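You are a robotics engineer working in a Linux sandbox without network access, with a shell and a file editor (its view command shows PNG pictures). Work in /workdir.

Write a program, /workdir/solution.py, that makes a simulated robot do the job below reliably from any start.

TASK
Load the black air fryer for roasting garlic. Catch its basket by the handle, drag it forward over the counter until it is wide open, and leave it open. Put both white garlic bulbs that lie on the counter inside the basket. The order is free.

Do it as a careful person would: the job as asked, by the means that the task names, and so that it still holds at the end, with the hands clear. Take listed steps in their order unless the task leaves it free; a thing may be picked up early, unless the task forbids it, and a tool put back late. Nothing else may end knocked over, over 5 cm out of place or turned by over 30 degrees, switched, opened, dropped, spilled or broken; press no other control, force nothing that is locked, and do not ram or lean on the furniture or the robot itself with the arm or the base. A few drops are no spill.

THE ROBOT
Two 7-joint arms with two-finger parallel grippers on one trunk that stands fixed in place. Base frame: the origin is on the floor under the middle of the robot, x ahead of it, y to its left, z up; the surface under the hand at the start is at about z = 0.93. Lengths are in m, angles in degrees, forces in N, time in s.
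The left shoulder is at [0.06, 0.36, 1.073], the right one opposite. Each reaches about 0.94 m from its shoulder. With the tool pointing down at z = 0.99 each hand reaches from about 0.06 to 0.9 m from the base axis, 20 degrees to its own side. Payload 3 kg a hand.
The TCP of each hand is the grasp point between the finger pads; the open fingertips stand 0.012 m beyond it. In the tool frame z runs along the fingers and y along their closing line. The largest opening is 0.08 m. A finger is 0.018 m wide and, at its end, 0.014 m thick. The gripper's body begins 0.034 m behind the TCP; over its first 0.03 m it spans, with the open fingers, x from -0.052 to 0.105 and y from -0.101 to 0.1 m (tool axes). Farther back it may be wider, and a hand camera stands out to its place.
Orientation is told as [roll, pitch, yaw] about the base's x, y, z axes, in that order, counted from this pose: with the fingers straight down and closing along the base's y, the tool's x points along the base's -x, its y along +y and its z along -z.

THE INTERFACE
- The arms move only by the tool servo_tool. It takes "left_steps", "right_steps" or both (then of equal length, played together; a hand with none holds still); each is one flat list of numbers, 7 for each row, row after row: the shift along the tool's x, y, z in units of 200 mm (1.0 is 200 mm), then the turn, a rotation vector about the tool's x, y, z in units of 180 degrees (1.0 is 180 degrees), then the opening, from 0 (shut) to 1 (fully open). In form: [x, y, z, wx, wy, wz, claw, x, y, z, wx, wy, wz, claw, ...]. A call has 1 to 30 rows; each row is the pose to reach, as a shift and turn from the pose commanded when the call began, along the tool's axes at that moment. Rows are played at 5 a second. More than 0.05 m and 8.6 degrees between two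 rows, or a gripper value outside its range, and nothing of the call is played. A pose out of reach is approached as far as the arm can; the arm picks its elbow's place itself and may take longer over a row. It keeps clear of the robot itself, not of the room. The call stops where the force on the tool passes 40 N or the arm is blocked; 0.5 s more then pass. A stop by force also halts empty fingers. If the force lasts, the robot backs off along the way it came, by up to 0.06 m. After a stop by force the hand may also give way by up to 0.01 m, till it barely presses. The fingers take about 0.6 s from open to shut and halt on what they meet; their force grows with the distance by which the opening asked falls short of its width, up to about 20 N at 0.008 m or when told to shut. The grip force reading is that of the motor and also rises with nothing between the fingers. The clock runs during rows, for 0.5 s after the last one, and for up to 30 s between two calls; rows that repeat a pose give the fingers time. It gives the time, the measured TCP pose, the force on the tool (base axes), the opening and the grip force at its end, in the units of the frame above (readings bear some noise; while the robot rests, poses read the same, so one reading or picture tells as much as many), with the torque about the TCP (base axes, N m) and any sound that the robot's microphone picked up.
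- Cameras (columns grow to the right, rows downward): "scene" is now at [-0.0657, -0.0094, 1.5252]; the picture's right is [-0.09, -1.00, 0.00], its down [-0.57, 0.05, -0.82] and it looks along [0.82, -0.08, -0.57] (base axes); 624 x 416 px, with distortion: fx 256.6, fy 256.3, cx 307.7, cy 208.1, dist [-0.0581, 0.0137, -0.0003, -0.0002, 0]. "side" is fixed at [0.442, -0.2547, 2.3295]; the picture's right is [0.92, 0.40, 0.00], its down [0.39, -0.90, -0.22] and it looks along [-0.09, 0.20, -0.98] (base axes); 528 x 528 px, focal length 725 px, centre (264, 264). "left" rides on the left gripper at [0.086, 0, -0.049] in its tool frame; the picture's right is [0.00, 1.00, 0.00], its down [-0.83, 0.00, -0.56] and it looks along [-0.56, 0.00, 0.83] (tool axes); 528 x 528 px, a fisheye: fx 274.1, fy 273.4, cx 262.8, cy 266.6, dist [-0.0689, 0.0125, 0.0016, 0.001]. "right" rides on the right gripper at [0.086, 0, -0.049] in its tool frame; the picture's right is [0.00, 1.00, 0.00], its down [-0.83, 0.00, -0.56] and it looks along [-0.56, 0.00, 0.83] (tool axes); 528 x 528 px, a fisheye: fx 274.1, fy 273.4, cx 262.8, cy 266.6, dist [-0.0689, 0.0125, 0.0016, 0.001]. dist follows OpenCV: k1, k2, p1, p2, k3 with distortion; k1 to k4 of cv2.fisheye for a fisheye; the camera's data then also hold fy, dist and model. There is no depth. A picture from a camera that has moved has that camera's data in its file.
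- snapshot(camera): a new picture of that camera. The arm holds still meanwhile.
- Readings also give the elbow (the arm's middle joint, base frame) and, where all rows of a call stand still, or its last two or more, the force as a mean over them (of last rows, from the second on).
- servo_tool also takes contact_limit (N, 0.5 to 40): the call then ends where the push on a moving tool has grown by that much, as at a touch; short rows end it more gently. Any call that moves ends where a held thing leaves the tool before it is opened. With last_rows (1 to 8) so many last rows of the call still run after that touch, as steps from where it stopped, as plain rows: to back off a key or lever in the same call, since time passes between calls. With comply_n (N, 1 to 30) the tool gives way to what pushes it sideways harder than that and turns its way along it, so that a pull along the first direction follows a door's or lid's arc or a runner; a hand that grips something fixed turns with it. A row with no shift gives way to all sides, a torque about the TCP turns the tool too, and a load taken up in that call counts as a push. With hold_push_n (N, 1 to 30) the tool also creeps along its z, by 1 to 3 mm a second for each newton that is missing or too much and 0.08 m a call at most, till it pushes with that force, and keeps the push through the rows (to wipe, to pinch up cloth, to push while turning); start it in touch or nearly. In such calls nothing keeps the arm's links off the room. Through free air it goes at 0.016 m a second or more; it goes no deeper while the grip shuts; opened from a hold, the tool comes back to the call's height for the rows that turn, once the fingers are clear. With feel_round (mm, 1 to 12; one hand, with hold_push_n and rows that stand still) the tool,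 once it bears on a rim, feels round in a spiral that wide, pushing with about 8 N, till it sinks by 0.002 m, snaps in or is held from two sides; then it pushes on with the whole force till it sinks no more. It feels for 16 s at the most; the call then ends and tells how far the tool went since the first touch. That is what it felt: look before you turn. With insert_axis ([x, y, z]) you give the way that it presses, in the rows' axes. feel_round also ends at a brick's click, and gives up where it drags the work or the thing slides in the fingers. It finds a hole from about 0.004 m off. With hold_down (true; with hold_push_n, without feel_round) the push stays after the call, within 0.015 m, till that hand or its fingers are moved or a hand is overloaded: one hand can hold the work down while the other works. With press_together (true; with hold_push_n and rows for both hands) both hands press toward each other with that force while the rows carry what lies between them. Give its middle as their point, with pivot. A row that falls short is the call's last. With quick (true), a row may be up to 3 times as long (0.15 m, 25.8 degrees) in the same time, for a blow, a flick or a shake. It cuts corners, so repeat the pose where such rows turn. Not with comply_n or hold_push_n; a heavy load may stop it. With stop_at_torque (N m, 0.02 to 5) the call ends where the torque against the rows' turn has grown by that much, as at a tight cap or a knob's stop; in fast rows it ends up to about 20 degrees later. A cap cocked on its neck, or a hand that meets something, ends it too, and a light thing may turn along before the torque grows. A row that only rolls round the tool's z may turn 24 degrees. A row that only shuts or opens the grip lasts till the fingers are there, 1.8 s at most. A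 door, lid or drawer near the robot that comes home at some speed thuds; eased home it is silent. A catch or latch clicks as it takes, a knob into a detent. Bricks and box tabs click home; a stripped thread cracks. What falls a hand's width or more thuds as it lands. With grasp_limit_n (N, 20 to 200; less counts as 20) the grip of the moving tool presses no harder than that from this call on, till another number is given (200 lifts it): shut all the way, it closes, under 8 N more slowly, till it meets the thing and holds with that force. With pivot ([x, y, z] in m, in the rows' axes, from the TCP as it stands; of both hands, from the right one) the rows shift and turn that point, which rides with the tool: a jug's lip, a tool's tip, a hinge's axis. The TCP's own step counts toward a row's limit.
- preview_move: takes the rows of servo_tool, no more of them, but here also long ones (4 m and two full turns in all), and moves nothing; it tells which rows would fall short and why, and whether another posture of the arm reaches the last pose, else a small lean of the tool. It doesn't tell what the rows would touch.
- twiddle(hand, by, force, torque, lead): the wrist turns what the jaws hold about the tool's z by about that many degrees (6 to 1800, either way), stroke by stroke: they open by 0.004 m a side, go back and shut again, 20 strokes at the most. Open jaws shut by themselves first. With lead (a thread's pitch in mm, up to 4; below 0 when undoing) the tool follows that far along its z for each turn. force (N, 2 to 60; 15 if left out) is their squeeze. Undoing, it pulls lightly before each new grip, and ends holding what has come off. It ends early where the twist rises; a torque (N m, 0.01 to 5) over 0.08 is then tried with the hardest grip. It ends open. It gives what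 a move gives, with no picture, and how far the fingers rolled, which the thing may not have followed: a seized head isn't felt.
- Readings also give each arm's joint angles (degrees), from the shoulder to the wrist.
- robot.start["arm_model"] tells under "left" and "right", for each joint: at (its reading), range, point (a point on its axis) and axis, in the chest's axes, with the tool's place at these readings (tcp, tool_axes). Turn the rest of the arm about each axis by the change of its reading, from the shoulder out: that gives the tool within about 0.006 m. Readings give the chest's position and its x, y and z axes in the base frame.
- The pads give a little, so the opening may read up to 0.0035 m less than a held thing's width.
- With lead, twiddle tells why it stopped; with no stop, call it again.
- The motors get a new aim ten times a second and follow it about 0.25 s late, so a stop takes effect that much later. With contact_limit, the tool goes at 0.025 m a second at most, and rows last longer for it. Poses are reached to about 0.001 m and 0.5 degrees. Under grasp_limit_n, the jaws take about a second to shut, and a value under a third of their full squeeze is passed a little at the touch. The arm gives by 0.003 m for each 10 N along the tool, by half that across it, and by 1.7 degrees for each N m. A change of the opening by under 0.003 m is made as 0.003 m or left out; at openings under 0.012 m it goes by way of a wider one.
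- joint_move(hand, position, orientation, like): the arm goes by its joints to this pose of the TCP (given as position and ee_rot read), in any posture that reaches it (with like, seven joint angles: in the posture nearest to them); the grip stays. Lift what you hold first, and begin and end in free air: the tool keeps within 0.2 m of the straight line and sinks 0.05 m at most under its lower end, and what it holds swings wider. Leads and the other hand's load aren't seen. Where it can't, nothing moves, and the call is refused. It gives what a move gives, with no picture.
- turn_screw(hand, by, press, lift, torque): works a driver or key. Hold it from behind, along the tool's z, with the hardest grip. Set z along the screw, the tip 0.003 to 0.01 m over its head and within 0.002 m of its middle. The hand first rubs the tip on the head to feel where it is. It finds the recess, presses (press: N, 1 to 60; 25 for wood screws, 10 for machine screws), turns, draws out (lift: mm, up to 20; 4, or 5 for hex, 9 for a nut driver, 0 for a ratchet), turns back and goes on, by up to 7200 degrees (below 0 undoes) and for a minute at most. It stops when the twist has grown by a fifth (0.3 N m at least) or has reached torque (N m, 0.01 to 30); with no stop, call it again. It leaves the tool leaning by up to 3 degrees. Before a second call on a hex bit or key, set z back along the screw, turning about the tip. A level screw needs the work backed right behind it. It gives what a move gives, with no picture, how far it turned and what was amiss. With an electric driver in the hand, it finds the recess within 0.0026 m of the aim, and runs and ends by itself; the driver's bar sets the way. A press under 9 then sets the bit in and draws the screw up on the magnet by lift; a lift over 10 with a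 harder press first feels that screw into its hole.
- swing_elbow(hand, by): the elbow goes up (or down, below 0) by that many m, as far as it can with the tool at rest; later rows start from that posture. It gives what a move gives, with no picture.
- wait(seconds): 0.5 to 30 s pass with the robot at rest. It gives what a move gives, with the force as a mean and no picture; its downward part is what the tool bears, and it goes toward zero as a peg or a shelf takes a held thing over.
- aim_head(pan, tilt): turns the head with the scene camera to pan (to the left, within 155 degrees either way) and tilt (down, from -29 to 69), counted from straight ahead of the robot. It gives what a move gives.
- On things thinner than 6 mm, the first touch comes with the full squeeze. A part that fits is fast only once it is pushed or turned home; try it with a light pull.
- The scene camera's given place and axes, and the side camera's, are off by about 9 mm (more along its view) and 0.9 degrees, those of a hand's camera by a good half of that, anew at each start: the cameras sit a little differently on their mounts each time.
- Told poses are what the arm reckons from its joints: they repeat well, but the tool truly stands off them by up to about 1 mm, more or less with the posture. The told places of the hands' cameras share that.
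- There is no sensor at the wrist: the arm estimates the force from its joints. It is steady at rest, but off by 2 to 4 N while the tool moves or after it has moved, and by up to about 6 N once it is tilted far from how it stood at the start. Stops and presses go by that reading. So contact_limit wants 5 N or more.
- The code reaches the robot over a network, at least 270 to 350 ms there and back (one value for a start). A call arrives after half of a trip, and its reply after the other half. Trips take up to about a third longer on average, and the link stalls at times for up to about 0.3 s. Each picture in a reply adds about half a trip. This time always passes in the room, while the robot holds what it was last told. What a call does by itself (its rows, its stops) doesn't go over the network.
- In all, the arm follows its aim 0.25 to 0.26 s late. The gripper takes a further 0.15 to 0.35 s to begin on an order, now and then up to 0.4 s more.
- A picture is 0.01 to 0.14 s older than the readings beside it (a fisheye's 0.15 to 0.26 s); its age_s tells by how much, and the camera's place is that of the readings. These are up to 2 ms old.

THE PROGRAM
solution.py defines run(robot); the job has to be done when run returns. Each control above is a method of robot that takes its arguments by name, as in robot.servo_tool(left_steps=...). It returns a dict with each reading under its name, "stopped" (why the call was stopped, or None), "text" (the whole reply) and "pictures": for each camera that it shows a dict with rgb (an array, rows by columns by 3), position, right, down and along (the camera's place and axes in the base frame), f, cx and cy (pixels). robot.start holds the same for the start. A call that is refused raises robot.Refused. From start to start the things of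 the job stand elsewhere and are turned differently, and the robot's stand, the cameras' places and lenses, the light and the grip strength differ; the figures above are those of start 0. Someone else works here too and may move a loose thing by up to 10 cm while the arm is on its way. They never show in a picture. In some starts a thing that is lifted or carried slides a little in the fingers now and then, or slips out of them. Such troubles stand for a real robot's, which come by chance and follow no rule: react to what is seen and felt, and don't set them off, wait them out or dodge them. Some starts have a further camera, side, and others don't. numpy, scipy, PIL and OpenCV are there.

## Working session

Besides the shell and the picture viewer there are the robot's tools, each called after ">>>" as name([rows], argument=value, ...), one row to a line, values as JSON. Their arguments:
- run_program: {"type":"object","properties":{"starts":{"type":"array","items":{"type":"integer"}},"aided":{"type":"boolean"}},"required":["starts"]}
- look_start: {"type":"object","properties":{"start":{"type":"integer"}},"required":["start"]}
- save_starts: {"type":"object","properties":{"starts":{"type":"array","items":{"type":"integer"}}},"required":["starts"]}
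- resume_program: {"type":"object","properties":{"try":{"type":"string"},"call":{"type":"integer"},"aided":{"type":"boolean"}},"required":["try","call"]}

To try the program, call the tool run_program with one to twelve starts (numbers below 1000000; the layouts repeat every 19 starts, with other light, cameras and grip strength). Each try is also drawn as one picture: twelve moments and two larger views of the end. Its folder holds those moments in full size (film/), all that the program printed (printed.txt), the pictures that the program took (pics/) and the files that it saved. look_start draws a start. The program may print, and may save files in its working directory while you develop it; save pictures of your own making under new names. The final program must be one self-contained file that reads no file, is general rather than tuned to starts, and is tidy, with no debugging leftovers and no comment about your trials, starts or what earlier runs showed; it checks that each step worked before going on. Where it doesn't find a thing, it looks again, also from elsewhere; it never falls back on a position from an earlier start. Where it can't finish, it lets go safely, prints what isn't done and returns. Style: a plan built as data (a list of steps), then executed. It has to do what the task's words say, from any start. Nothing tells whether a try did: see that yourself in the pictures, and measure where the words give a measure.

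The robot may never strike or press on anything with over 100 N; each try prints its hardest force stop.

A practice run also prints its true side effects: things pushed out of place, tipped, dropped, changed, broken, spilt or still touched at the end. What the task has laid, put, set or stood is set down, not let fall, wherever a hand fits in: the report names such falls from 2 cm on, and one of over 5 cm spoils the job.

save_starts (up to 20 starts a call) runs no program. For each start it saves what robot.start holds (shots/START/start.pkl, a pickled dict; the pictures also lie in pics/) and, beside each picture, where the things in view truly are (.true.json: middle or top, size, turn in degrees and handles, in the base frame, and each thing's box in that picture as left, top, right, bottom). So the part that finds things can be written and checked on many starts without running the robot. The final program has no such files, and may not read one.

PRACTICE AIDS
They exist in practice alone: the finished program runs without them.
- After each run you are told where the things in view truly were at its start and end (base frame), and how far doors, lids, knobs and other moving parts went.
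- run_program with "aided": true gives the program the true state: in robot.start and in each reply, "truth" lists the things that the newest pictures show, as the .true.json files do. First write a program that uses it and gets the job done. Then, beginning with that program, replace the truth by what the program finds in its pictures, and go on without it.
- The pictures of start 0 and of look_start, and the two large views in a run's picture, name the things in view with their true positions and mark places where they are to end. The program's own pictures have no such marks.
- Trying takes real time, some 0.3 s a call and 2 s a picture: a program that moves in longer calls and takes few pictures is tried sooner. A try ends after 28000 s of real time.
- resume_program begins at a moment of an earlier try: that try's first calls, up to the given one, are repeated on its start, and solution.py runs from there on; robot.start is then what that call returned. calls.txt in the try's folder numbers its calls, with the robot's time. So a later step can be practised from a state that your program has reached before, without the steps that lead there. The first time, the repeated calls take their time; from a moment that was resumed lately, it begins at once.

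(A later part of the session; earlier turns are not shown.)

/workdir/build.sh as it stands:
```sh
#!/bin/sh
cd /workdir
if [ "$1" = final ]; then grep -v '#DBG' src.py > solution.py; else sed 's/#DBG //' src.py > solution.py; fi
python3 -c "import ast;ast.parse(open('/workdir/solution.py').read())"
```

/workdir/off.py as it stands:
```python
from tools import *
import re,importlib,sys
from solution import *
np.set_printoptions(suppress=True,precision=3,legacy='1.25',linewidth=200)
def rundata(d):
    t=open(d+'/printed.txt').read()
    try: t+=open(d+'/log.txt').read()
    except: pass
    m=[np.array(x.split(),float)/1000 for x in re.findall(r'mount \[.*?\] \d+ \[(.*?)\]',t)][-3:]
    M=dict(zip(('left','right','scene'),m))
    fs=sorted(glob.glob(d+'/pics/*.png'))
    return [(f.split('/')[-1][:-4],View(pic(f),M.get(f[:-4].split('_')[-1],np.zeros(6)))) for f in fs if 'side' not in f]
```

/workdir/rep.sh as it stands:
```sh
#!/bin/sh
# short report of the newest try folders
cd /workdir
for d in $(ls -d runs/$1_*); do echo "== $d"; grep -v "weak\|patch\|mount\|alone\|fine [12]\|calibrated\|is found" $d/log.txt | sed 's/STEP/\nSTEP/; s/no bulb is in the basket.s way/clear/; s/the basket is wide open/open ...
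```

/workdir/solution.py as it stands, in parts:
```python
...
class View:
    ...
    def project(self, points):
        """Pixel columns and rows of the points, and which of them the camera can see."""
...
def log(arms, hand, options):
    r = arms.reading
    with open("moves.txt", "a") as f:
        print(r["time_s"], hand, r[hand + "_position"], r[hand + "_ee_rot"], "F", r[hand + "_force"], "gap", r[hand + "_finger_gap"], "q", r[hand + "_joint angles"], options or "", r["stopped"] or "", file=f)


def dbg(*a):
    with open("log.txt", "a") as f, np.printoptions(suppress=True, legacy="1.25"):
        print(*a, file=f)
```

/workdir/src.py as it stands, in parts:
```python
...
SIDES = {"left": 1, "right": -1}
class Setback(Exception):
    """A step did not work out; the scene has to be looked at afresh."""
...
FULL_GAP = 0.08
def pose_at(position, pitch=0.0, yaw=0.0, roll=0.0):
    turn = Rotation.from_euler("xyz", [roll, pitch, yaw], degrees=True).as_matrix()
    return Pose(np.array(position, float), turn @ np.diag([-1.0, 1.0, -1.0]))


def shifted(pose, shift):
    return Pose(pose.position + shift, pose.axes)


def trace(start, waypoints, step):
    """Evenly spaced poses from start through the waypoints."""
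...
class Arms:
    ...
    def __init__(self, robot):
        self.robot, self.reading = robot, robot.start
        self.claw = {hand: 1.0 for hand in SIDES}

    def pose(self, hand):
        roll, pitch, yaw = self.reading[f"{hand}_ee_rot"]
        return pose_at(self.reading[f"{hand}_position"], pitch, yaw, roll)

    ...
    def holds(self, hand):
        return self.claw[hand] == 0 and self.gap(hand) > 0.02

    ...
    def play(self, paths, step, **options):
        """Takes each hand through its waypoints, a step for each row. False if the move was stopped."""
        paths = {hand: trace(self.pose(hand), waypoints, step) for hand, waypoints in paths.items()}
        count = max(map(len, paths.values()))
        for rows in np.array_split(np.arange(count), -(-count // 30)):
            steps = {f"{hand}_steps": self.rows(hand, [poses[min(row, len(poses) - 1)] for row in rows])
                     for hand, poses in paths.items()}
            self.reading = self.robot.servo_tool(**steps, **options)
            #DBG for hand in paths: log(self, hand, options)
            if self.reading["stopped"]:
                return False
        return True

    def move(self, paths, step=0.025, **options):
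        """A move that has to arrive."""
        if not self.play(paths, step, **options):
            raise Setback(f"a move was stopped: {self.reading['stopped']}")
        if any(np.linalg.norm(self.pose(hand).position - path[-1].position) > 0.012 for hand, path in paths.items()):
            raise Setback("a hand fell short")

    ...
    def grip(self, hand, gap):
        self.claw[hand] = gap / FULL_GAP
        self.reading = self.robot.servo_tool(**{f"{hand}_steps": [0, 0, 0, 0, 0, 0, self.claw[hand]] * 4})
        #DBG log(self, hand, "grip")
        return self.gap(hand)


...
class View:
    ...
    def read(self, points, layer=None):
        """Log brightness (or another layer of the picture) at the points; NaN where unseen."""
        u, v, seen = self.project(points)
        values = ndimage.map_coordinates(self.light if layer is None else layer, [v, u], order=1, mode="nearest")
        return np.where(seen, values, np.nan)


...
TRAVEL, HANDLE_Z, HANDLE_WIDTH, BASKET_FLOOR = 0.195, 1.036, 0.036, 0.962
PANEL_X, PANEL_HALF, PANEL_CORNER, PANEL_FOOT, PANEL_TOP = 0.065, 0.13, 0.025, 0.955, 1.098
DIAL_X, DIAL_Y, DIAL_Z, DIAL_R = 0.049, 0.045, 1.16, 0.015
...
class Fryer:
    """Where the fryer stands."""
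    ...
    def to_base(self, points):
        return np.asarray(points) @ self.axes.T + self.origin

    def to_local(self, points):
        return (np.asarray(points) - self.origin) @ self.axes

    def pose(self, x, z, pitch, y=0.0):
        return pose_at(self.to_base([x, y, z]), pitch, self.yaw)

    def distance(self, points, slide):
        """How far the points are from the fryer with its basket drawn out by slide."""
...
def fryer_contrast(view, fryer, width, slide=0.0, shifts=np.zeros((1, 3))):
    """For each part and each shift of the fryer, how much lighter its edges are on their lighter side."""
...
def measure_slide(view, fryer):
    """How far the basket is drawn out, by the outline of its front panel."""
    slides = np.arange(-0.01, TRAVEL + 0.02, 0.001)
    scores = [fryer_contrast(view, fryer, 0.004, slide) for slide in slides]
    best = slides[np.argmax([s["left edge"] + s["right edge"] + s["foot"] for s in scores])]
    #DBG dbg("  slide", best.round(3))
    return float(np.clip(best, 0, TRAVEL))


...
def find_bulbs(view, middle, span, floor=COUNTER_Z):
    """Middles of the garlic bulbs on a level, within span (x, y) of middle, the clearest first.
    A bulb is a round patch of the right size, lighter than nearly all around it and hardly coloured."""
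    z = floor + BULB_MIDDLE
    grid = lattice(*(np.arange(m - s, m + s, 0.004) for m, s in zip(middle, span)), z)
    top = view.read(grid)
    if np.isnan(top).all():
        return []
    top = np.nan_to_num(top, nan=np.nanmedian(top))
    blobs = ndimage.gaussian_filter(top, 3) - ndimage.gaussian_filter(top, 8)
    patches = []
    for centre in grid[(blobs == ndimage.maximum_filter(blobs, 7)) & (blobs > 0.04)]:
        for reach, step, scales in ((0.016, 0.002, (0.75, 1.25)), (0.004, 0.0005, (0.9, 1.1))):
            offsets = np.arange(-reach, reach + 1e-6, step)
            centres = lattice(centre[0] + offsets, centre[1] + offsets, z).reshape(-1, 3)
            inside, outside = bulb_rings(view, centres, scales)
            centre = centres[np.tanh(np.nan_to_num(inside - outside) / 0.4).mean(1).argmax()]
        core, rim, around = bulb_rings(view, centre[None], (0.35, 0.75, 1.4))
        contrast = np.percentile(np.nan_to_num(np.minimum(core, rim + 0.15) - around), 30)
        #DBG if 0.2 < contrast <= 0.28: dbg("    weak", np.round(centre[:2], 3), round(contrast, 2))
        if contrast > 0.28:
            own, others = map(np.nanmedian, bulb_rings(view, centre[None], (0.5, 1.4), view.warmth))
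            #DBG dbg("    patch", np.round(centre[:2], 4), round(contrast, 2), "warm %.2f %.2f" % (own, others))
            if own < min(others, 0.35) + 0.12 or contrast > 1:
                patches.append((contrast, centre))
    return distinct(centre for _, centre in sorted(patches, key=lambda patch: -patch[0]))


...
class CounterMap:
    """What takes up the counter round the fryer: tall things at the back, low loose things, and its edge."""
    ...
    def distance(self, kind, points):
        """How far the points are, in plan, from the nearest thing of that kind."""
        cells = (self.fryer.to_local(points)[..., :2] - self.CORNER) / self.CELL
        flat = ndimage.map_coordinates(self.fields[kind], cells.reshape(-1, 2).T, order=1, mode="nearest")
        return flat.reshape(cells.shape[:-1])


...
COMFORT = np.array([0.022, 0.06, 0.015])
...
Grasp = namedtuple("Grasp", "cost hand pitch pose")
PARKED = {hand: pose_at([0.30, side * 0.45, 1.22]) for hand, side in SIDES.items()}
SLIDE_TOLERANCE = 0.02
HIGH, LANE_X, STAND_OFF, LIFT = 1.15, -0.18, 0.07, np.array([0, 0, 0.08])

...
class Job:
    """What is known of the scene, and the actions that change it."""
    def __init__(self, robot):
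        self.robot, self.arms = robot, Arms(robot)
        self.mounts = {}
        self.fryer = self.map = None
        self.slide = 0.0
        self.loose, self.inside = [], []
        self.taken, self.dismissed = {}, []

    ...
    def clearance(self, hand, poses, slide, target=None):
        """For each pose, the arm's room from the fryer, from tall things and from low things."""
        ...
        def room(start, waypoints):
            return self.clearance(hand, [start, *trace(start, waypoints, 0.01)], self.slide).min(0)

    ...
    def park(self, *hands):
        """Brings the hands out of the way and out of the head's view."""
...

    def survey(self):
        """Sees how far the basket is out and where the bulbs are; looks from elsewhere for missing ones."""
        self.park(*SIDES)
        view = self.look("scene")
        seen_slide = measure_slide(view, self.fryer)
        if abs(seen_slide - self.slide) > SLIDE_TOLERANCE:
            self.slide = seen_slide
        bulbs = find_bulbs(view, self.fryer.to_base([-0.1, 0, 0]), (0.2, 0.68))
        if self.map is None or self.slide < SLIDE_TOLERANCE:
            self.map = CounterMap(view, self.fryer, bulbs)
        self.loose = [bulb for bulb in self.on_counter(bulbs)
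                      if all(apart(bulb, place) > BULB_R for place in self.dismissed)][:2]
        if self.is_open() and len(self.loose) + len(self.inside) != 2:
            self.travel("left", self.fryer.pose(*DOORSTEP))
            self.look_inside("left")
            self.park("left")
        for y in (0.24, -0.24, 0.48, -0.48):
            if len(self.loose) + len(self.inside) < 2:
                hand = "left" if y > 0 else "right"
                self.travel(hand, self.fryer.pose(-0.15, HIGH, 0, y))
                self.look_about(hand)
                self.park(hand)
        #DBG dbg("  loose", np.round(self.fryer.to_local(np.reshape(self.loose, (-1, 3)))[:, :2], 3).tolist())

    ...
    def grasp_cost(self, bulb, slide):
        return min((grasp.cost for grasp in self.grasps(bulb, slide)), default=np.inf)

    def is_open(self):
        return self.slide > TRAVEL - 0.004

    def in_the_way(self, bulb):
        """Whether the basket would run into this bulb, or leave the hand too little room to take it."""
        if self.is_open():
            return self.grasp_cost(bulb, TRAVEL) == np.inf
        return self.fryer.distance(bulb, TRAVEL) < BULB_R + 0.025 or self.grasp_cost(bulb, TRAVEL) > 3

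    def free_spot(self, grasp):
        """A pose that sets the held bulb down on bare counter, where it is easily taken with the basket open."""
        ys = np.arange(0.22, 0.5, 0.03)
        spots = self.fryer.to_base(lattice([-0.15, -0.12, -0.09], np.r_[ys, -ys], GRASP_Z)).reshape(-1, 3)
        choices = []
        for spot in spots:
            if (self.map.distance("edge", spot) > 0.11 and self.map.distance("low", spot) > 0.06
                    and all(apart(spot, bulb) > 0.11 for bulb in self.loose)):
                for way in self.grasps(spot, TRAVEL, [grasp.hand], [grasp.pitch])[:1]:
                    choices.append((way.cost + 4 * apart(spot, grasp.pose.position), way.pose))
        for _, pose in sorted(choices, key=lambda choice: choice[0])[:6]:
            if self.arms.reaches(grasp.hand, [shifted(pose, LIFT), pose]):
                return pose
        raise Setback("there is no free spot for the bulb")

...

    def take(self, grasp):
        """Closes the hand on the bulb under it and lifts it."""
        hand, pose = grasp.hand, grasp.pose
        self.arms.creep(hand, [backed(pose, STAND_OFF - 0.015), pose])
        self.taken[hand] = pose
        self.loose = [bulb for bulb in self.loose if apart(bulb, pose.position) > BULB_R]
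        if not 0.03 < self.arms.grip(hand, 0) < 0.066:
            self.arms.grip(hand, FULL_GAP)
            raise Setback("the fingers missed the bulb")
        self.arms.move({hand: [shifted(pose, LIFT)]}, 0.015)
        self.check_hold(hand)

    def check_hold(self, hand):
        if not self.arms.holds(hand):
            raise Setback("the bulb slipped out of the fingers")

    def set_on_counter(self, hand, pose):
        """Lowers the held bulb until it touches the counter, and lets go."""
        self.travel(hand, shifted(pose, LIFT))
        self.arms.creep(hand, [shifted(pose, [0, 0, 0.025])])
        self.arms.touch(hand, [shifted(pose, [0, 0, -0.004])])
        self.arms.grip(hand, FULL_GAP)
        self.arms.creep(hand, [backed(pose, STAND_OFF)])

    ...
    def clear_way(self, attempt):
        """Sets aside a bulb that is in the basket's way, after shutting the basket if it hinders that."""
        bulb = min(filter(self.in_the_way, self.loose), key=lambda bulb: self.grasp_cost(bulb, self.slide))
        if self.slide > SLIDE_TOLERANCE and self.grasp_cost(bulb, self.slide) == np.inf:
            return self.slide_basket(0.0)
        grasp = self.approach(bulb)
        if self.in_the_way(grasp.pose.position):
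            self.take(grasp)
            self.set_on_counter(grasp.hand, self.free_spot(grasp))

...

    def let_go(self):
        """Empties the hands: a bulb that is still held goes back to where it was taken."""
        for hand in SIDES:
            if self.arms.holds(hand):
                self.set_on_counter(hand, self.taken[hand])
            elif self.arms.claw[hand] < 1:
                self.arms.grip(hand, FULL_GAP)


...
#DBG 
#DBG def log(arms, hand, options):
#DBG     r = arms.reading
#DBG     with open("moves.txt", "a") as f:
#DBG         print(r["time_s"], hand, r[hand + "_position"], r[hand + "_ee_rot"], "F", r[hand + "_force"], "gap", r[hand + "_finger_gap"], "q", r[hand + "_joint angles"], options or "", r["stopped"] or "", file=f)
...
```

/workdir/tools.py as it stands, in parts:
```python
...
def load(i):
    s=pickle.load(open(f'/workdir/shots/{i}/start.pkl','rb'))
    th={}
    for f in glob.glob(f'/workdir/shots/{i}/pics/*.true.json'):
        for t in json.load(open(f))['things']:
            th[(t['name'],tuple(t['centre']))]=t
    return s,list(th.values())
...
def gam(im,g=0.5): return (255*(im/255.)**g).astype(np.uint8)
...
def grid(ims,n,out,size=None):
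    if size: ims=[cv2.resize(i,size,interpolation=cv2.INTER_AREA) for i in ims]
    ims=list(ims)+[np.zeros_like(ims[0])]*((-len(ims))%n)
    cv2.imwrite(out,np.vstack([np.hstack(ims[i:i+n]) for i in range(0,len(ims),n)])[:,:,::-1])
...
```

```bash
cd /workdir; ./rep.sh 010
```

```text
== runs/010_start20
 rough [0.535 0. 0. ] 0.92 0.5| fine 4 [542. 1.9 -0.1] 0.66| slide 0.011| loose [[-0.131, 0.168], [-0.224, -0.209]]
STEP clear 61.7| grasp left 0.0 -15 [-0.131 0.168] [[0.117 0.107 0.157]]| slide 0.012| loose [[-0.152, 0.221], [-0.224, -0.209]]
STEP open 99.0| pulled 0.1948 True y 0.0007| slide 0.195| loose [[-0.152, 0.221], [-0.224, -0.209]]
STEP one 133.1| grasp left 0.1 -15 [-0.152 0.221] [[0.032 0.106 0.15 ]]| inside [[0.081, 0.0032, 0.979]]| slide 0.195| loose [[-0.224, -0.209]]
STEP both 216.3| grasp right 0.2 0 [-0.224 -0.209] [[0.065 0.229 0.12 ]]| inside [[0.082, 0.0022, 0.979], [0.018, 0.0, 0.979]]| slide 0.195| loose []|

== runs/010_start22
 rough [0.58 0.05 0. ] 0.96 0.47| fine 4 [592.3 51.3 -0.6] 0.66| slide 0.015| loose [[-0.194, -0.13], [-0.196, -0.298]]
STEP open 64.6| pulled 0.1948 True y 0.0499| slide 0.194| loose [[-0.193, -0.13], [-0.196, -0.298]]
STEP one 102.1| grasp right 0.0 -15 [-0.196 -0.298] [[0.093 0.185 0.053]]| inside [[0.08, 0.0008, 0.979]]| slide 0.194| loose [[-0.193, -0.13]]
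STEP both 187.3| grasp right 0.2 -15 [-0.193 -0.13 ] [[0.024 0.209 0.124]]| inside [[0.0115, 0.001, 0.979], [0.082, 0.0008, 0.979]]| slide 0.193| loose []|

== runs/010_start23
 rough [0.585 0.095 0. ] 0.91 0.39| fine 4 [591.5 101.7 -0.5] 0.68| slide -0.003| loose [[-0.105, 0.142], [-0.212, -0.402]]
STEP clear 64.4| grasp left 0.0 -15 [-0.105 0.142] [[0.081 0.074 0.186]]| grasp left 0.0 -15 [-0.194 0.111] [[0.157 0.168 0.12 ]]| slide 0.01| loose [[-0.192, 0.111], [-0.212, -0.402]]
STEP open 84.2| pulled 0.1948 True y 0.1001| slide 0.193| loose [[-0.192, 0.11], [-0.212, -0.402]]
STEP one 119.2| grasp right 0.2 0 [-0.212 -0.402] [[0.182 0.178 0.048]]| inside [[0.08, 0.0031, 0.979]]| slide 0.193| loose [[-0.192, 0.11]]
STEP both 204.3| grasp left 0.5 -15 [-0.192 0.11 ] [[0.019 0.12 0.144]]| inside [[0.082, 0.0026, 0.979], [0.013, -0.0005, 0.979]]| slide 0.192| loose []|

== runs/010_start25
 rough [0.53 0.05 0. ] 0.88 0.55| fine 4 [541.4 52. -0.1] 0.65| slide 0.012| loose [[-0.212, 0.147], [-0.198, 0.039]]
STEP clear 61.5| grasp left 0.1 -15 [-0.198 0.039] [[0.139 0.232 0.015]]|SETBACK a move was stopped: stopped in row 7 (left hand): the held thing left the tool; the commanded pose is now the measured one 82.6| slide 0.012| loose [[-0.218, 0.145], [-0.146, 0.176]]
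STEP clear 88.3| grasp left 0.1 -15 [-0.146 0.176] [[0.155 0.103 0.017]]| slide 0.013| loose [[-0.155, 0.256], [-0.22, 0.145]]
STEP open 122.0| pulled 0.1952 True y 0.0519| slide 0.194| loose [[-0.22, 0.145], [-0.155, 0.256]]
STEP one 155.6| grasp left 0.1 -15 [-0.155 0.256] [[0.022 0.084 0.042]]| inside [[0.0795, 0.0021, 0.979]]| slide 0.194| loose [[-0.22, 0.145]]
STEP both 237.6| grasp left 0.2 0 [-0.22 0.145] [[0.029 0.149 0.127]]|SETBACK a move was stopped: stopped in row 6 (left hand): the held thing left the tool; the commanded pose is now the measured one 251.3|SETBACK a move was stopped: stopped in row 14 (left hand): the force on the tool changed by as much as was asked; the comma
STEP both 259.5| grasp left 0.2 0 [-0.233 0.13 ] [[0.025 0.166 0.114]]|SETBACK a move was stopped: stopped in row 12 (left hand): the force on the tool changed by as much as was asked; the commanded pose now lies on the row's line, as far along as the tool got 268.6| slide 0.194| loose [[-0.233, 0.131]]
STEP both 284.6| grasp left 0.2 0 [-0.233 0.131] [[0.025 0.165 0.114]]| inside [[0.0185, -0.0045, 0.979], [0.0845, 0.0037, 0.979]]| slide 0.194| loose []|

== runs/010_start26
 rough [0.485 0. 0. ] 0.96 0.48| fine 4 [492.6 2.2 -0.6] 0.69| slide 0.016| loose [[-0.054, -0.189], [-0.208, -0.258]]
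STEP clear 62.4| grasp right 0.0 -15 [-0.054 -0.189] [[0.077 0.093 0.044]]| grasp right 0.1 -15 [-0.018 -0.231] [[0.038 0.061 0.061]]| slide 0.015| loose [[-0.208, -0.258], [-0.093, -0.281]]
STEP open 112.1| pulled 0.1953 True y 0.0028| slide 0.195| loose [[-0.207, -0.258], [-0.093, -0.281]]
STEP one 147.1| grasp right 0.1 -15 [-0.093 -0.281] [[0.051 0.084 0.016]]| inside [[0.08, -0.0008, 0.979]]| slide 0.194| loose [[-0.208, -0.258]]
STEP both 233.2| grasp right 0.8 15 [-0.208 -0.258] [[0.047 0.146 0.161]]| inside [[0.026, 0.0002, 0.979], [0.086, 0.0017, 0.979]]| slide 0.194| loose []|

== runs/010_start35
 rough [0.485 0. 0. ] 0.94 0.48| fine 4 [490.8 1.7 -0.2] 0.66| slide 0.016| loose [[-0.191, 0.078], [-0.086, -0.416]]
STEP open 63.6| pulled 0.1952 True y 0.0029| slide 0.195| loose [[-0.19, 0.078], [-0.086, -0.415]]
STEP one 102.0| grasp right 0.0 -15 [-0.086 -0.415] [[0.156 0.057 0.052]]| grasp right 0.6 0 [-0.129 -0.449] [[0.18 0.071 0.052]]| grasp right 0.4 0 [-0.162 -0.477] [[0.205 0.058 0.032]]| inside [[0.0785, -0.0002, 0.979]]| slide 0.195| loose [[-0.191, 0.077]]
STEP both 207.4| grasp left 2.8 -25 [-0.191 0.077] [[0.01 0.159 0.085]]|SETBACK no grasp reaches the bulb 215.3| slide 0.195| loose [[-0.191, 0.078]]
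STEP both 222.3| grasp left 2.8 -25 [-0.191 0.078] [[0.01 0.159 0.085]]|SETBACK no grasp reaches the bulb 229.7| slide 0.195| loose [[-0.19, 0.078]]
STEP both 236.7| grasp left 3.0 -25 [-0.19 0.078] [[0.009 0.159 0.085]]|SETBACK no grasp reaches the bulb 244.6| slide 0.195| loose [[-0.191, 0.078]]
STEP both 251.6| grasp left 2.8 -25 [-0.191 0.078] [[0.01 0.159 0.085]]|SETBACK no grasp reaches the bulb 259.4| slide 0.195| loose [[-0.19, 0.078]]
STEP both 266.2| grasp left 3.0 -25 [-0.19 0.078] [[0.009 0.159 0.085]]|SETBACK no grasp reaches the bulb 273.9| slide 0.195| loose [[-0.19, 0.077]]
STEP both 280.7| grasp left 3.0 -25 [-0.19 0.077] [[0.009 0.159 0.085]]|SETBACK no grasp reaches the bulb 288.3| slide 0.195| loose [[-0.19, 0.078]]|
```

```bash
cd /workdir && cat > mv.sh <<'E'
#!/bin/sh
awk -v a=$2 -v b=$3 '$1>a && $1<b' /workdir/runs/$1/moves.txt | sed 's/ q \[[^]]*\]//; s/, / /g; s/.contact_limit.: /cl/; s/stopped in//; s/(.* hand)://' | cut -c1-135
E
chmod +x mv.sh; ./mv.sh 010_start25 62 89; echo; ./mv.sh 010_start25 238 312; echo; awk '/STEP both/{n++} n==1' runs/010_start35/log.txt | cut -c1-250|head -12; ls runs/010_start25/pics/*.png | tail -12 | xargs -n1 basename | tr '\n' ' '
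```

```text
70.6 left [0.3272 0.0869 1.0215] [0.1 -14.9 15.1] F [0.7 -0.9 -1.0] gap 0.08  
75.5 left [0.3453 0.0923 0.953] [-0.1 -15.3 15.1] F [0.5 -1.2 0.7] gap 0.08 {cl10} 
77.8 left [0.3453 0.0924 0.9529] [-0.1 -15.3 15.1] F [0.5 -1.1 0.6] gap 0.0524 grip 
79.8 left [0.3441 0.0918 1.034] [-0.1 -14.9 15.0] F [2.0 0.3 -1.1] gap 0.0524  
82.6 left [0.3799 0.2476 1.0325] [-0.1 -14.7 3.6] F [1.1 -0.7 0.3] gap 0.0   row 7  the held thing left the tool; the commanded pose is
84.8 left [0.3802 0.2478 1.0324] [0.0 -14.7 3.7] F [1.4 -0.6 0.4] gap 0.08 grip 
88.3 left [0.2998 0.4502 1.2195] [-0.4 -0.1 -0.2] F [1.5 0.4 0.5] gap 0.08  

242.4 left [0.3215 0.1967 1.0233] [0.2 0.1 -14.9] F [0.9 -0.1 0.9] gap 0.0796  
247.4 left [0.3231 0.196 0.9534] [-0.1 0.1 -14.9] F [0.6 -0.4 0.8] gap 0.0796 {cl10} 
249.4 left [0.323 0.1961 0.9533] [-0.1 0.1 -14.9] F [0.5 -0.4 0.7] gap 0.052 grip 
251.3 left [0.3233 0.1973 1.0331] [-0.1 0.0 -15.3] F [1.4 -0.5 0.1] gap 0.042   row 6  the held thing left the tool; the commanded pose
255.4 left [0.3236 0.1963 0.9842] [-0.2 -0.1 -15.3] F [1.4 -0.8 2.0] gap 0.0 {cl10}  row 14  the force on the tool changed by as much a
259.5 left [0.2977 0.4501 1.2207] [0.1 -0.1 0.4] F [0.6 -0.3 0.5] gap 0.0  
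264.8 left [0.3078 0.1821 1.0228] [0.2 0.2 -15.0] F [0.8 0.4 -0.5] gap 0.0  
268.6 left [0.3084 0.1825 0.9844] [-0.3 0.1 -15.0] F [0.0 1.6 1.8] gap 0.0 {cl10}  row 12  the force on the tool changed by as much as 
271.0 left [0.3084 0.1824 0.9845] [-0.3 0.1 -15.0] F [-0.2 1.3 0.9] gap 0.08 grip 
276.3 left [0.308 0.1827 1.0671] [-0.3 0.1 -15.0] F [0.0 -0.5 -0.6] gap 0.08 {cl10} 
281.3 left [0.3082 0.1822 1.1499] [-0.3 0.0 -15.0] F [1.4 1.3 0.9] gap 0.08 {cl10} 
284.6 left [0.2999 0.4497 1.2203] [0.0 -0.1 0.0] F [1.9 -1.5 2.2] gap 0.08  
289.8 left [0.3086 0.184 1.0226] [0.0 0.0 -15.0] F [1.3 0.4 -0.1] gap 0.08  
294.7 left [0.3091 0.1815 0.9533] [-0.1 -0.1 -15.0] F [1.3 0.7 1.3] gap 0.08 {cl10} 
296.9 left [0.309 0.1816 0.9532] [-0.1 -0.1 -15.0] F [1.2 0.6 1.3] gap 0.0464 grip 
298.9 left [0.3084 0.182 1.0319] [0.0 0.0 -15.0] F [0.5 -1.3 -0.4] gap 0.0464  
301.5 left [0.3087 0.1816 1.1507] [0.0 0.2 -15.1] F [0.9 0.0 2.3] gap 0.044  
303.9 left [0.4314 0.0516 1.1603] [0.4 -20.3 -0.3] F [2.0 0.3 -0.7] gap 0.044  
306.1 left [0.5259 0.0515 1.1602] [-0.1 -20.1 -0.2] F [-0.2 -0.7 1.4] gap 0.0432  
311.3 left [0.5683 0.0528 1.0901] [-0.1 -26.5 0.2] F [2.2 1.1 0.3] gap 0.0432 {cl10} 

STEP both bulbs are in the basket 207.4
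  grasp left 2.8 -25 [-0.191  0.077] [[0.01  0.159 0.085]]
    patch [0.3189 0.0645] 0.65 warm 0.21 0.27
SETBACK no grasp reaches the bulb 215.3
  slide 0.195
    patch [0.3003 0.0801] 0.84 warm 0.08 0.22
    patch [0.3913 0.0011] 0.36 warm 0.07 0.00
    patch [0.6093 0.0016] 2.05 warm 0.20 0.08
  loose [[-0.191, 0.078]]
078_right.png 090_scene.png 094_left.png 124_left.png 129_scene.png 133_left.png 142_scene.png 146_left.png 154_scene.png 158_left.png 179_left.png 183_scene.png 
```

```bash
cd /workdir && cat > t_v.py <<'E'
from off import *
import solution; solution.dbg=print
V=rundata('runs/010_start35'); ims=[]
n,v=[x for x in V if 'left' in x[0]][-1]; print(n,v.position,v.axes[:,2])
im=gam(v.picture['rgb'],.6).copy()
for c,col in(([.302,.078,.947],(0,255,0)),([.3189,.0645,.947],(255,0,0))):
    u,w,s=v.project(np.array(c)); cv2.circle(im,(int(u),int(w)),3,col,-1)
ims.append(im)
V=dict(rundata('runs/010_start25'))
for k in('146_left','158_left'): ims.append(gam(V[k].picture['rgb'],.6))
grid(ims,3,'v/a.png',(440,440))
E
python3 t_v.py; grep -h "patch\|weak" runs/010_*/log.txt | awk '{gsub(/[\[\]]/,""); print $1, $4}' | sort | awk '{k=$1" "int($2*10)/10; c[k]++} END{for(k in c) print k,c[k]}' | sort | tr '\n' ';'
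```

```text
169_left [0.184 0.152 1.027] [ 0.745 -0.432 -0.509]
patch 0.2 2;patch 0.3 26;patch 0.4 12;patch 0.5 21;patch 0.6 25;patch 0.7 16;patch 0.8 16;patch 0.9 1;patch 1 4;patch 1.1 5;patch 1.2 1;patch 1.3 1;patch 1.6 1;patch 1.7 1;patch 1.8 2;patch 1.9 3;patch 2 11;patch 2.1 5;weak 0.2 24;
```

View /workdir/v/a.png

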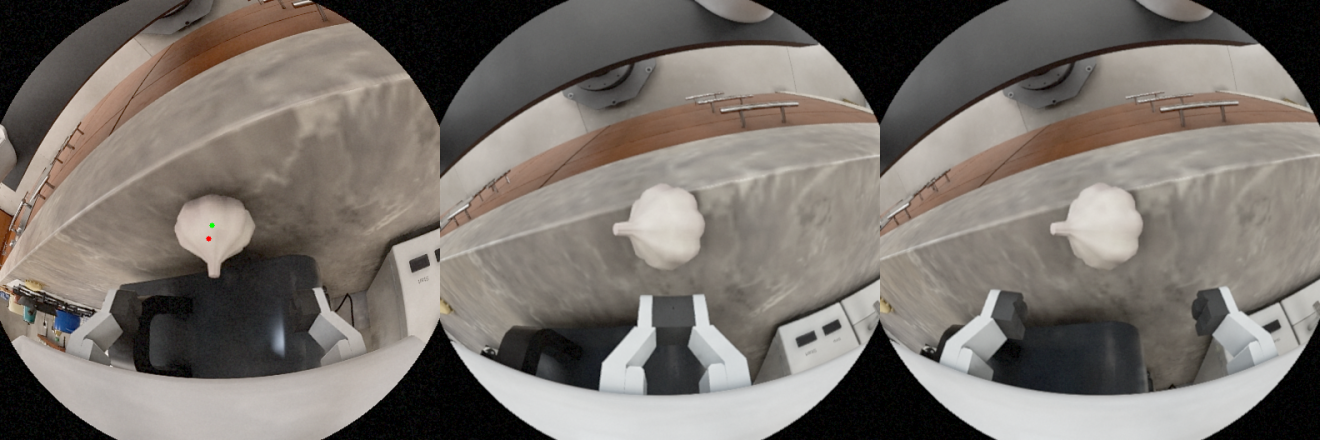

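```bash
cd /workdir && python3 - <<'E'
s=open('src.py').read()
def rep(a,b):
    global s
    assert s.count(a)==1,(s.count(a),a)
    s=s.replace(a,b)
rep("in ((0.016, 0.002, (0.75, 1.25)), (0.004, 0.0005, (0.9, 1.1))):","in ((0.027, 0.003, (0.75, 1.25)), (0.015, 0.0015, (0.85, 1.15)),\n                                    (0.003, 0.0005, (0.9, 1.1))):")
rep("np.tanh(np.nan_to_num(inside - outside) / 0.4)","np.tanh(np.nan_to_num(inside - outside) / 0.3)")
rep('''            if self.reading["stopped"]:
                return False
''','''            self.stopped = self.reading["stopped"]
            if self.stopped:
                self.reading = self.robot.wait(seconds=1)  # fingers that lost their load take a moment to shut
                return False
''')
rep("{self.reading['stopped']}","{self.stopped}")
rep("self.robot, self.reading = robot, robot.start","self.robot, self.reading, self.stopped = robot, robot.start, None")
a=s.index("        if self.is_open():\n            return self.grasp_cost"); b=s.index("    def free_spot")
s=s[:a]+'''        hindrance = self.grasp_cost(bulb, TRAVEL) - self.grasp_cost(bulb, 0.0)
        if self.is_open():
            return hindrance > 4
        return hindrance > 1.5 or self.fryer.distance(bulb, TRAVEL) < 0.09

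'''+s[b:]
rep("default=np.inf)","default=UNREACHABLE)")
rep("SLIDE_TOLERANCE = 0.02\n","SLIDE_TOLERANCE, UNREACHABLE = 0.02, 100\n")
rep("ys = np.arange(0.22, 0.5, 0.03)","ys = np.arange(0.25, 0.5, 0.03)")
rep("if self.slide > SLIDE_TOLERANCE and self.grasp_cost(bulb, self.slide) == np.inf:","if self.grasp_cost(bulb, self.slide) - self.grasp_cost(bulb, 0.0) > 4:")
rep('''        self.arms.move({hand: [shifted(pose, LIFT)]}, 0.015)
        self.check_hold(hand)
''','''        self.arms.move({hand: self.way_up(hand, pose)}, 0.012)
        self.check_hold(hand)
''')
rep('''    def take(self, grasp):''','''    def way_up(self, hand, pose):
        """The lift from a grasp, which leads away from the counter's edge as far as there is room."""
        start, depth = shifted(pose, LIFT / 5), self.fryer.to_local(pose.position)[0]
        least = np.minimum(COMFORT, self.clearance(hand, [start], self.slide)[0])
        for inward in np.arange(-0.12 - depth, 0.01, -0.02):
            goal = shifted(pose, inward * self.fryer.axes[:, 0] + LIFT)
            way = [shifted(goal, -LIFT / 2), goal]
            if (self.clearance(hand, trace(start, way, 0.01), self.slide) >= least).all():
                return [start, *way]
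        return [shifted(pose, LIFT)]

    def take(self, grasp):''')
a=s.index("    def let_go(self)")
b=s.index("#DBG \n#DBG \n#DBG def log")
s=s[:a]+'''    def let_go(self, attempt):
        """Empties the hands: a bulb that is still held goes back to where it was taken."""
        for hand in SIDES:
            if self.arms.holds(hand):
                self.set_on_counter(hand, self.taken[hand])
            elif self.arms.claw[hand] < 1:
                self.arms.grip(hand, FULL_GAP)


Step = namedtuple("Step", "goal reached act tries")
PLAN = [
    Step("the cameras are calibrated", lambda job: job.mounts, Job.calibrate, 3),
    Step("the fryer is found", lambda job: job.fryer, Job.locate_fryer, 3),
    Step("the hands are empty", lambda job: min(job.arms.claw.values()) == 1, Job.let_go, 25),
    Step("the scene is surveyed", lambda job: job.surveyed, Job.survey, 50),
    Step("no bulb is in the basket's way", lambda job: not any(map(job.in_the_way, job.loose)), Job.clear_way, 12),
    Step("the basket is wide open", Job.is_open, Job.open_basket, 6),
    Step("one bulb is in the basket", lambda job: len(job.inside) >= 1, Job.load_bulb, 8),
    Step("both bulbs are in the basket", lambda job: len(job.inside) >= 2, Job.load_bulb, 8),
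    Step("the hands are clear", lambda job: all(map(job.parked, SIDES)), lambda job, _: job.park(*SIDES), 3),
]


def run(robot):
    """Works on the first step of the plan whose goal doesn't hold, until all of them hold."""
    job, attempts = Job(robot), Counter()
    while step := next((step for step in PLAN if not step.reached(job)), None):
        if attempts[step.goal] == step.tries:
            print("Not done:", "; ".join(step.goal for step in PLAN if not step.reached(job)))
            return
        #DBG if step.act not in (Job.survey, Job.let_go): dbg("STEP", step.goal, job.arms.reading["time_s"])
        job.surveyed = False
        try:
            step.act(job, attempts[step.goal])
        except (Setback, robot.Refused) as setback:
            print(f"Setback: {setback}")
            #DBG dbg("SETBACK", str(setback)[-130:][:75] if "row" not in str(setback) else str(setback)[31:90], job.arms.reading["time_s"])
        attempts[step.goal] += 1
    print("Done: the basket is open, with both bulbs inside.")
'''+s[b:]
rep("def survey(self):","def survey(self, attempt):")
rep('''        #DBG dbg("  loose"''','''        self.surveyed = True
        #DBG dbg("  loose"''')
rep("        self.slide = 0.0\n","        self.slide, self.surveyed = 0.0, False\n")
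rep('''raise Setback(f"a move was stopped: {self.stopped}")''','''raise Setback(self.stopped.split(";")[0])''')
rep('''str(setback)[-130:][:75] if "row" not in str(setback) else str(setback)[31:90]''','''str(setback)[:70]''')
open('src.py','w').write(s)
E
./build.sh; cat > t_v.py <<'E'
from off import *
import solution; solution.dbg=lambda *a:None
sl=np.arange(-.02,.215,.001)
for d in sorted(glob.glob('runs/010_*')):
    V=rundata(d); t=open(d+'/log.txt').read(); p=np.array(re.findall(r'fine 4 \[(.*?)\]',t)[0].split(),float); F=Fryer(p[0]/1000,p[1]/1000,p[2])
    S=[v for n,v in V if 'scene' in n]; out=[]
    for v in (S[3],S[-1]):
        r=[]
        for foot in(.948,.952):
            solution.PANEL_FOOT=foot; sc=[fryer_contrast(v,F,.004,s) for s in sl]
            r.append(sl[np.argmax([s['left edge']+s['right edge']+s['foot'] for s in sc])])
        for w in(.004,.002):
            sc=[fryer_contrast(v,F,w,s) for s in sl]; r.append(sl[np.argmax([s['left edge']+s['right edge'] for s in sc])])
        out.append(np.round(r,3))
    print(d,*out)
V=rundata('runs/010_start35')
for n,v in [x for x in V if 'left' in x[0]][-3:]: print(find_bulbs(v,(.28,.1),(.2,.2)))
V=dict(rundata('runs/010_start25')); print(find_bulbs(V['158_left'],(.3,.18),(.2,.2)))
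E
python3 t_v.py
```

```text
runs/010_start20 [0.012 0.009 0.007 0.007] [0.202 0.193 0.199 0.2  ]
runs/010_start22 [0.008 0.012 0.002 0.003] [0.187 0.191 0.195 0.192]
runs/010_start23 [ 0.004  0.007 -0.004 -0.003] [0.186 0.19  0.19  0.19 ]
runs/010_start25 [0.007 0.008 0.003 0.004] [0.188 0.191 0.197 0.196]
runs/010_start26 [0.011 0.014 0.005 0.006] [0.189 0.192 0.198 0.193]
runs/010_start35 [0.011 0.014 0.006 0.006] [0.189 0.192 0.197 0.198]
[array([0.304, 0.078, 0.947]), array([0.521, 0.277, 0.947])]
[array([0.304, 0.078, 0.947]), array([0.521, 0.28 , 0.947])]
[array([0.304, 0.078, 0.947]), array([0.521, 0.279, 0.947])]
[array([0.309, 0.182, 0.947])]
```

```bash
cd /workdir && sed -i 's/0.025, 0.955, 1.098/0.025, 0.951, 1.098/; s/s\["left edge"\] + s\["right edge"\] + s\["foot"\] for/s["left edge"] + s["right edge"] + 0.3 * s["foot"] for/; s/SLIDE_TOLERANCE, UNREACHABLE = 0.02, 100/SLIDE_TOLERANCE, UNREACHABLE = 0.025, 100/' src.py && ./build.sh && cat > t_plan.py <<'E'
from off import *
import solution,types; solution.dbg=lambda *a:None
def mkjob(d):
    V=rundata(d); t=open(d+'/log.txt').read(); p=np.array(re.findall(r'fine 4 \[(.*?)\]',t)[0].split(),float); F=Fryer(p[0]/1000,p[1]/1000,p[2])
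    S=[v for n,v in V if 'scene' in n][3]
    job=Job(types.SimpleNamespace(start={})); job.fryer=F; job.map=CounterMap(S,F,find_bulbs(S,F.to_base([-.1,0,0]),(.2,.68))); job.arms.reaches=lambda *a:True
    return job
if __name__=='__main__':
  for d in('runs/010_start35','runs/010_start23'):
    job=mkjob(d); F=job.fryer; print(d,'slide',[measure_slide(v,F) for n,v in rundata(d) if 'scene' in n][3::3]); ys=np.arange(.54,-.6,-.03)
    ch=lambda c:'X' if c>=100 else '#' if c>=10 else str(int(c))
    for x in np.arange(.03,-.24,-.03):
        a=b=w=''
        for y in ys:
            p=F.to_base([x,y,.947])
            if job.map.distance('tall',p)<.027 or F.distance(p,0)<.027 or job.map.distance('low',p)<.02: a+=' ';b+=' ';w+=' ';continue
            c0,c1=job.grasp_cost(p,0),job.grasp_cost(p,TRAVEL); a+=ch(c0); b+=ch(c1); w+='w' if c1-c0>1.5 or F.distance(p,TRAVEL)<.09 else '.'
        print('%5.2f'%x,a,'|',b,'|',w)
    for h,y in(('left',.1),('right',-.1)):
        for pitch in(-25,0,25):
            try: P=job.free_spot(Grasp(0,h,pitch,pose_at(F.to_base([-.18,y,.95])))); print(h,pitch,F.to_local(P.position)[:2].round(2),end='; ')
            except Setback as e: print(h,pitch,e,end='; ')
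    print()
E
time python3 t_plan.py
```

```text
runs/010_start35 slide [0.008999999999999982, 0.1929999999999998, 0.1929999999999998]
 0.03            XXX         X5597#     XXX   |            XXX         XXX###     XXX   |            www         wwwww.     ...  
 0.00            X#895XXXXX31000016#  #9#XX   |            XXXXXXXXXXXXX##426#  #9#XX   |            wwwwwwwwwwwwwwwww..  .....  
-0.03            821100XXX00000000145533##X   |            XXXXXXXXXXXXX7300145533##X   |            wwwwwwwwwwwwwww...........  
-0.06  XX#7777776200000121000000000000017#X   |  XX#7777778#XXXXXXXXXXXX11000000017#X   |  .........wwwwwwwwwwwwwwww...........  
-0.09  ##422222100000000000000000000000117X   |  ##42222213#XXXXXXXXXXXX100000000117X   |  .........wwwwwwwwwwwwwwww...........  
-0.12  #3110000000000000000000000000000003#   |  #31100000003XXXXXXXXXXX100000000003#   |  ..........wwwwwwwwwwwwwww...........  
-0.15  #3000000000000000000000000000000003#   |  #30000000000XXXXXXXXXXX000000000003#   |  ..........wwwwwwwwwwwwwww...........  
-0.18  810111111000000000000000000000001017   |  81011111100001XXXXXXX100000000001017   |  ...........wwwwwwwwwwwww............  
-0.21  26201110000000000000000000001111131125 |  2620111000000001XXX1000000001111131125 |  ............wwwwwwwwwww...............
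-0.24 173222221110000000000000001111211224102 | 17322222111000000XXX0000001111211224102 | ...............wwwwwww.................
left -25 [-0.12  0.28]; left 0 [-0.15  0.25]; left 25 [-0.15  0.28]; right -25 [-0.09 -0.28]; right 0 [-0.15 -0.25]; right 25 [-0.15 -0.28]; 
runs/010_start23 slide [0.0, 0.18999999999999984]
 0.03             XX         X679#     ##3110 |             XX         XXX##     ##3110 |             ww         wwww.     ......
 0.00             X##8XXXXX20000037#  #832000 |             XXXXXXXXXXXX##637#  #832000 |             wwwwwwwwwwwwwww...  .......
-0.03            931310XXX0000000014554120000 |            XXXXXXXXXXXXX631014554120000 |            wwwwwwwwwwwwwwww............
-0.06 #8777769###4000001210000000000000000000 | #8777769###XXXXXXXXXXXXX310000000000000 | ..........wwwwwwwwwwwwwwww.............
-0.09 62100001342000000000000000000000002     | 62100001344#XXXXXXXXXXXX10000000002     | ..........wwwwwwwwwwwwwwww.........    
-0.12  200000000000000000000000000000000      |  200000000016XXXXXXXXXXX0000000000      |  ..........wwwwwwwwwwwwwww........     
-0.15  5000000000000000000000000000000002     |  500000000000XXXXXXXXXXX00000000002     |  ..........wwwwwwwwwwwwwww.........    
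-0.18  30000000000000000000000000000000002    |  30000000000000XXXXXXX00000000000002    |  ...........wwwwwwwwwwwww...........   
-0.21  00000000000000000000000000000000000000 |  0000000000000001XXX1000000000000000000 |  ............wwwwwwwwwww...............
-0.24 000000000000000000000000000000000000000 | 00000000000000000XXX0000000000000000000 | ...............wwwwwww.................
left -25 [-0.15  0.25]; left 0 [-0.15  0.25]; left 25 [-0.15  0.28]; right -25 [-0.15 -0.25]; right 0 [-0.15 -0.25]; right 25 [-0.15 -0.28]; 
real	0m23.127s
user	0m22.759s
sys	0m0.105s
```

```bash
cd /workdir && python3 - <<'E'
import glob,pickle
seen=set()
for f in glob.glob('runs/00[2-5]*/*.pkl'):
    D=pickle.load(open(f,'rb'))
    for t in (D.get('truth') or []) if isinstance(D,dict) else []:
        if 'inside' in t['name'] or 'goal' in t['name']:
            k=str({a:b for a,b in t.items() if a!='box'})
            if k not in seen: seen.add(k); print(k)
E
```

```text
{'name': 'air fryer basket inside', 'top': [0.5, 0.05, 0.962], 'size': [0.216, 0.217], 'yaw': -90.0}
{'name': 'air fryer basket inside', 'top': [0.499, 0.05, 0.962], 'size': [0.216, 0.217], 'yaw': -90.0}
{'name': 'air fryer basket inside', 'top': [0.516, 0.05, 0.962], 'size': [0.216, 0.217], 'yaw': -90.0}
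{'name': 'air fryer basket inside', 'top': [0.517, 0.05, 0.962], 'size': [0.216, 0.217], 'yaw': -90.0}
```

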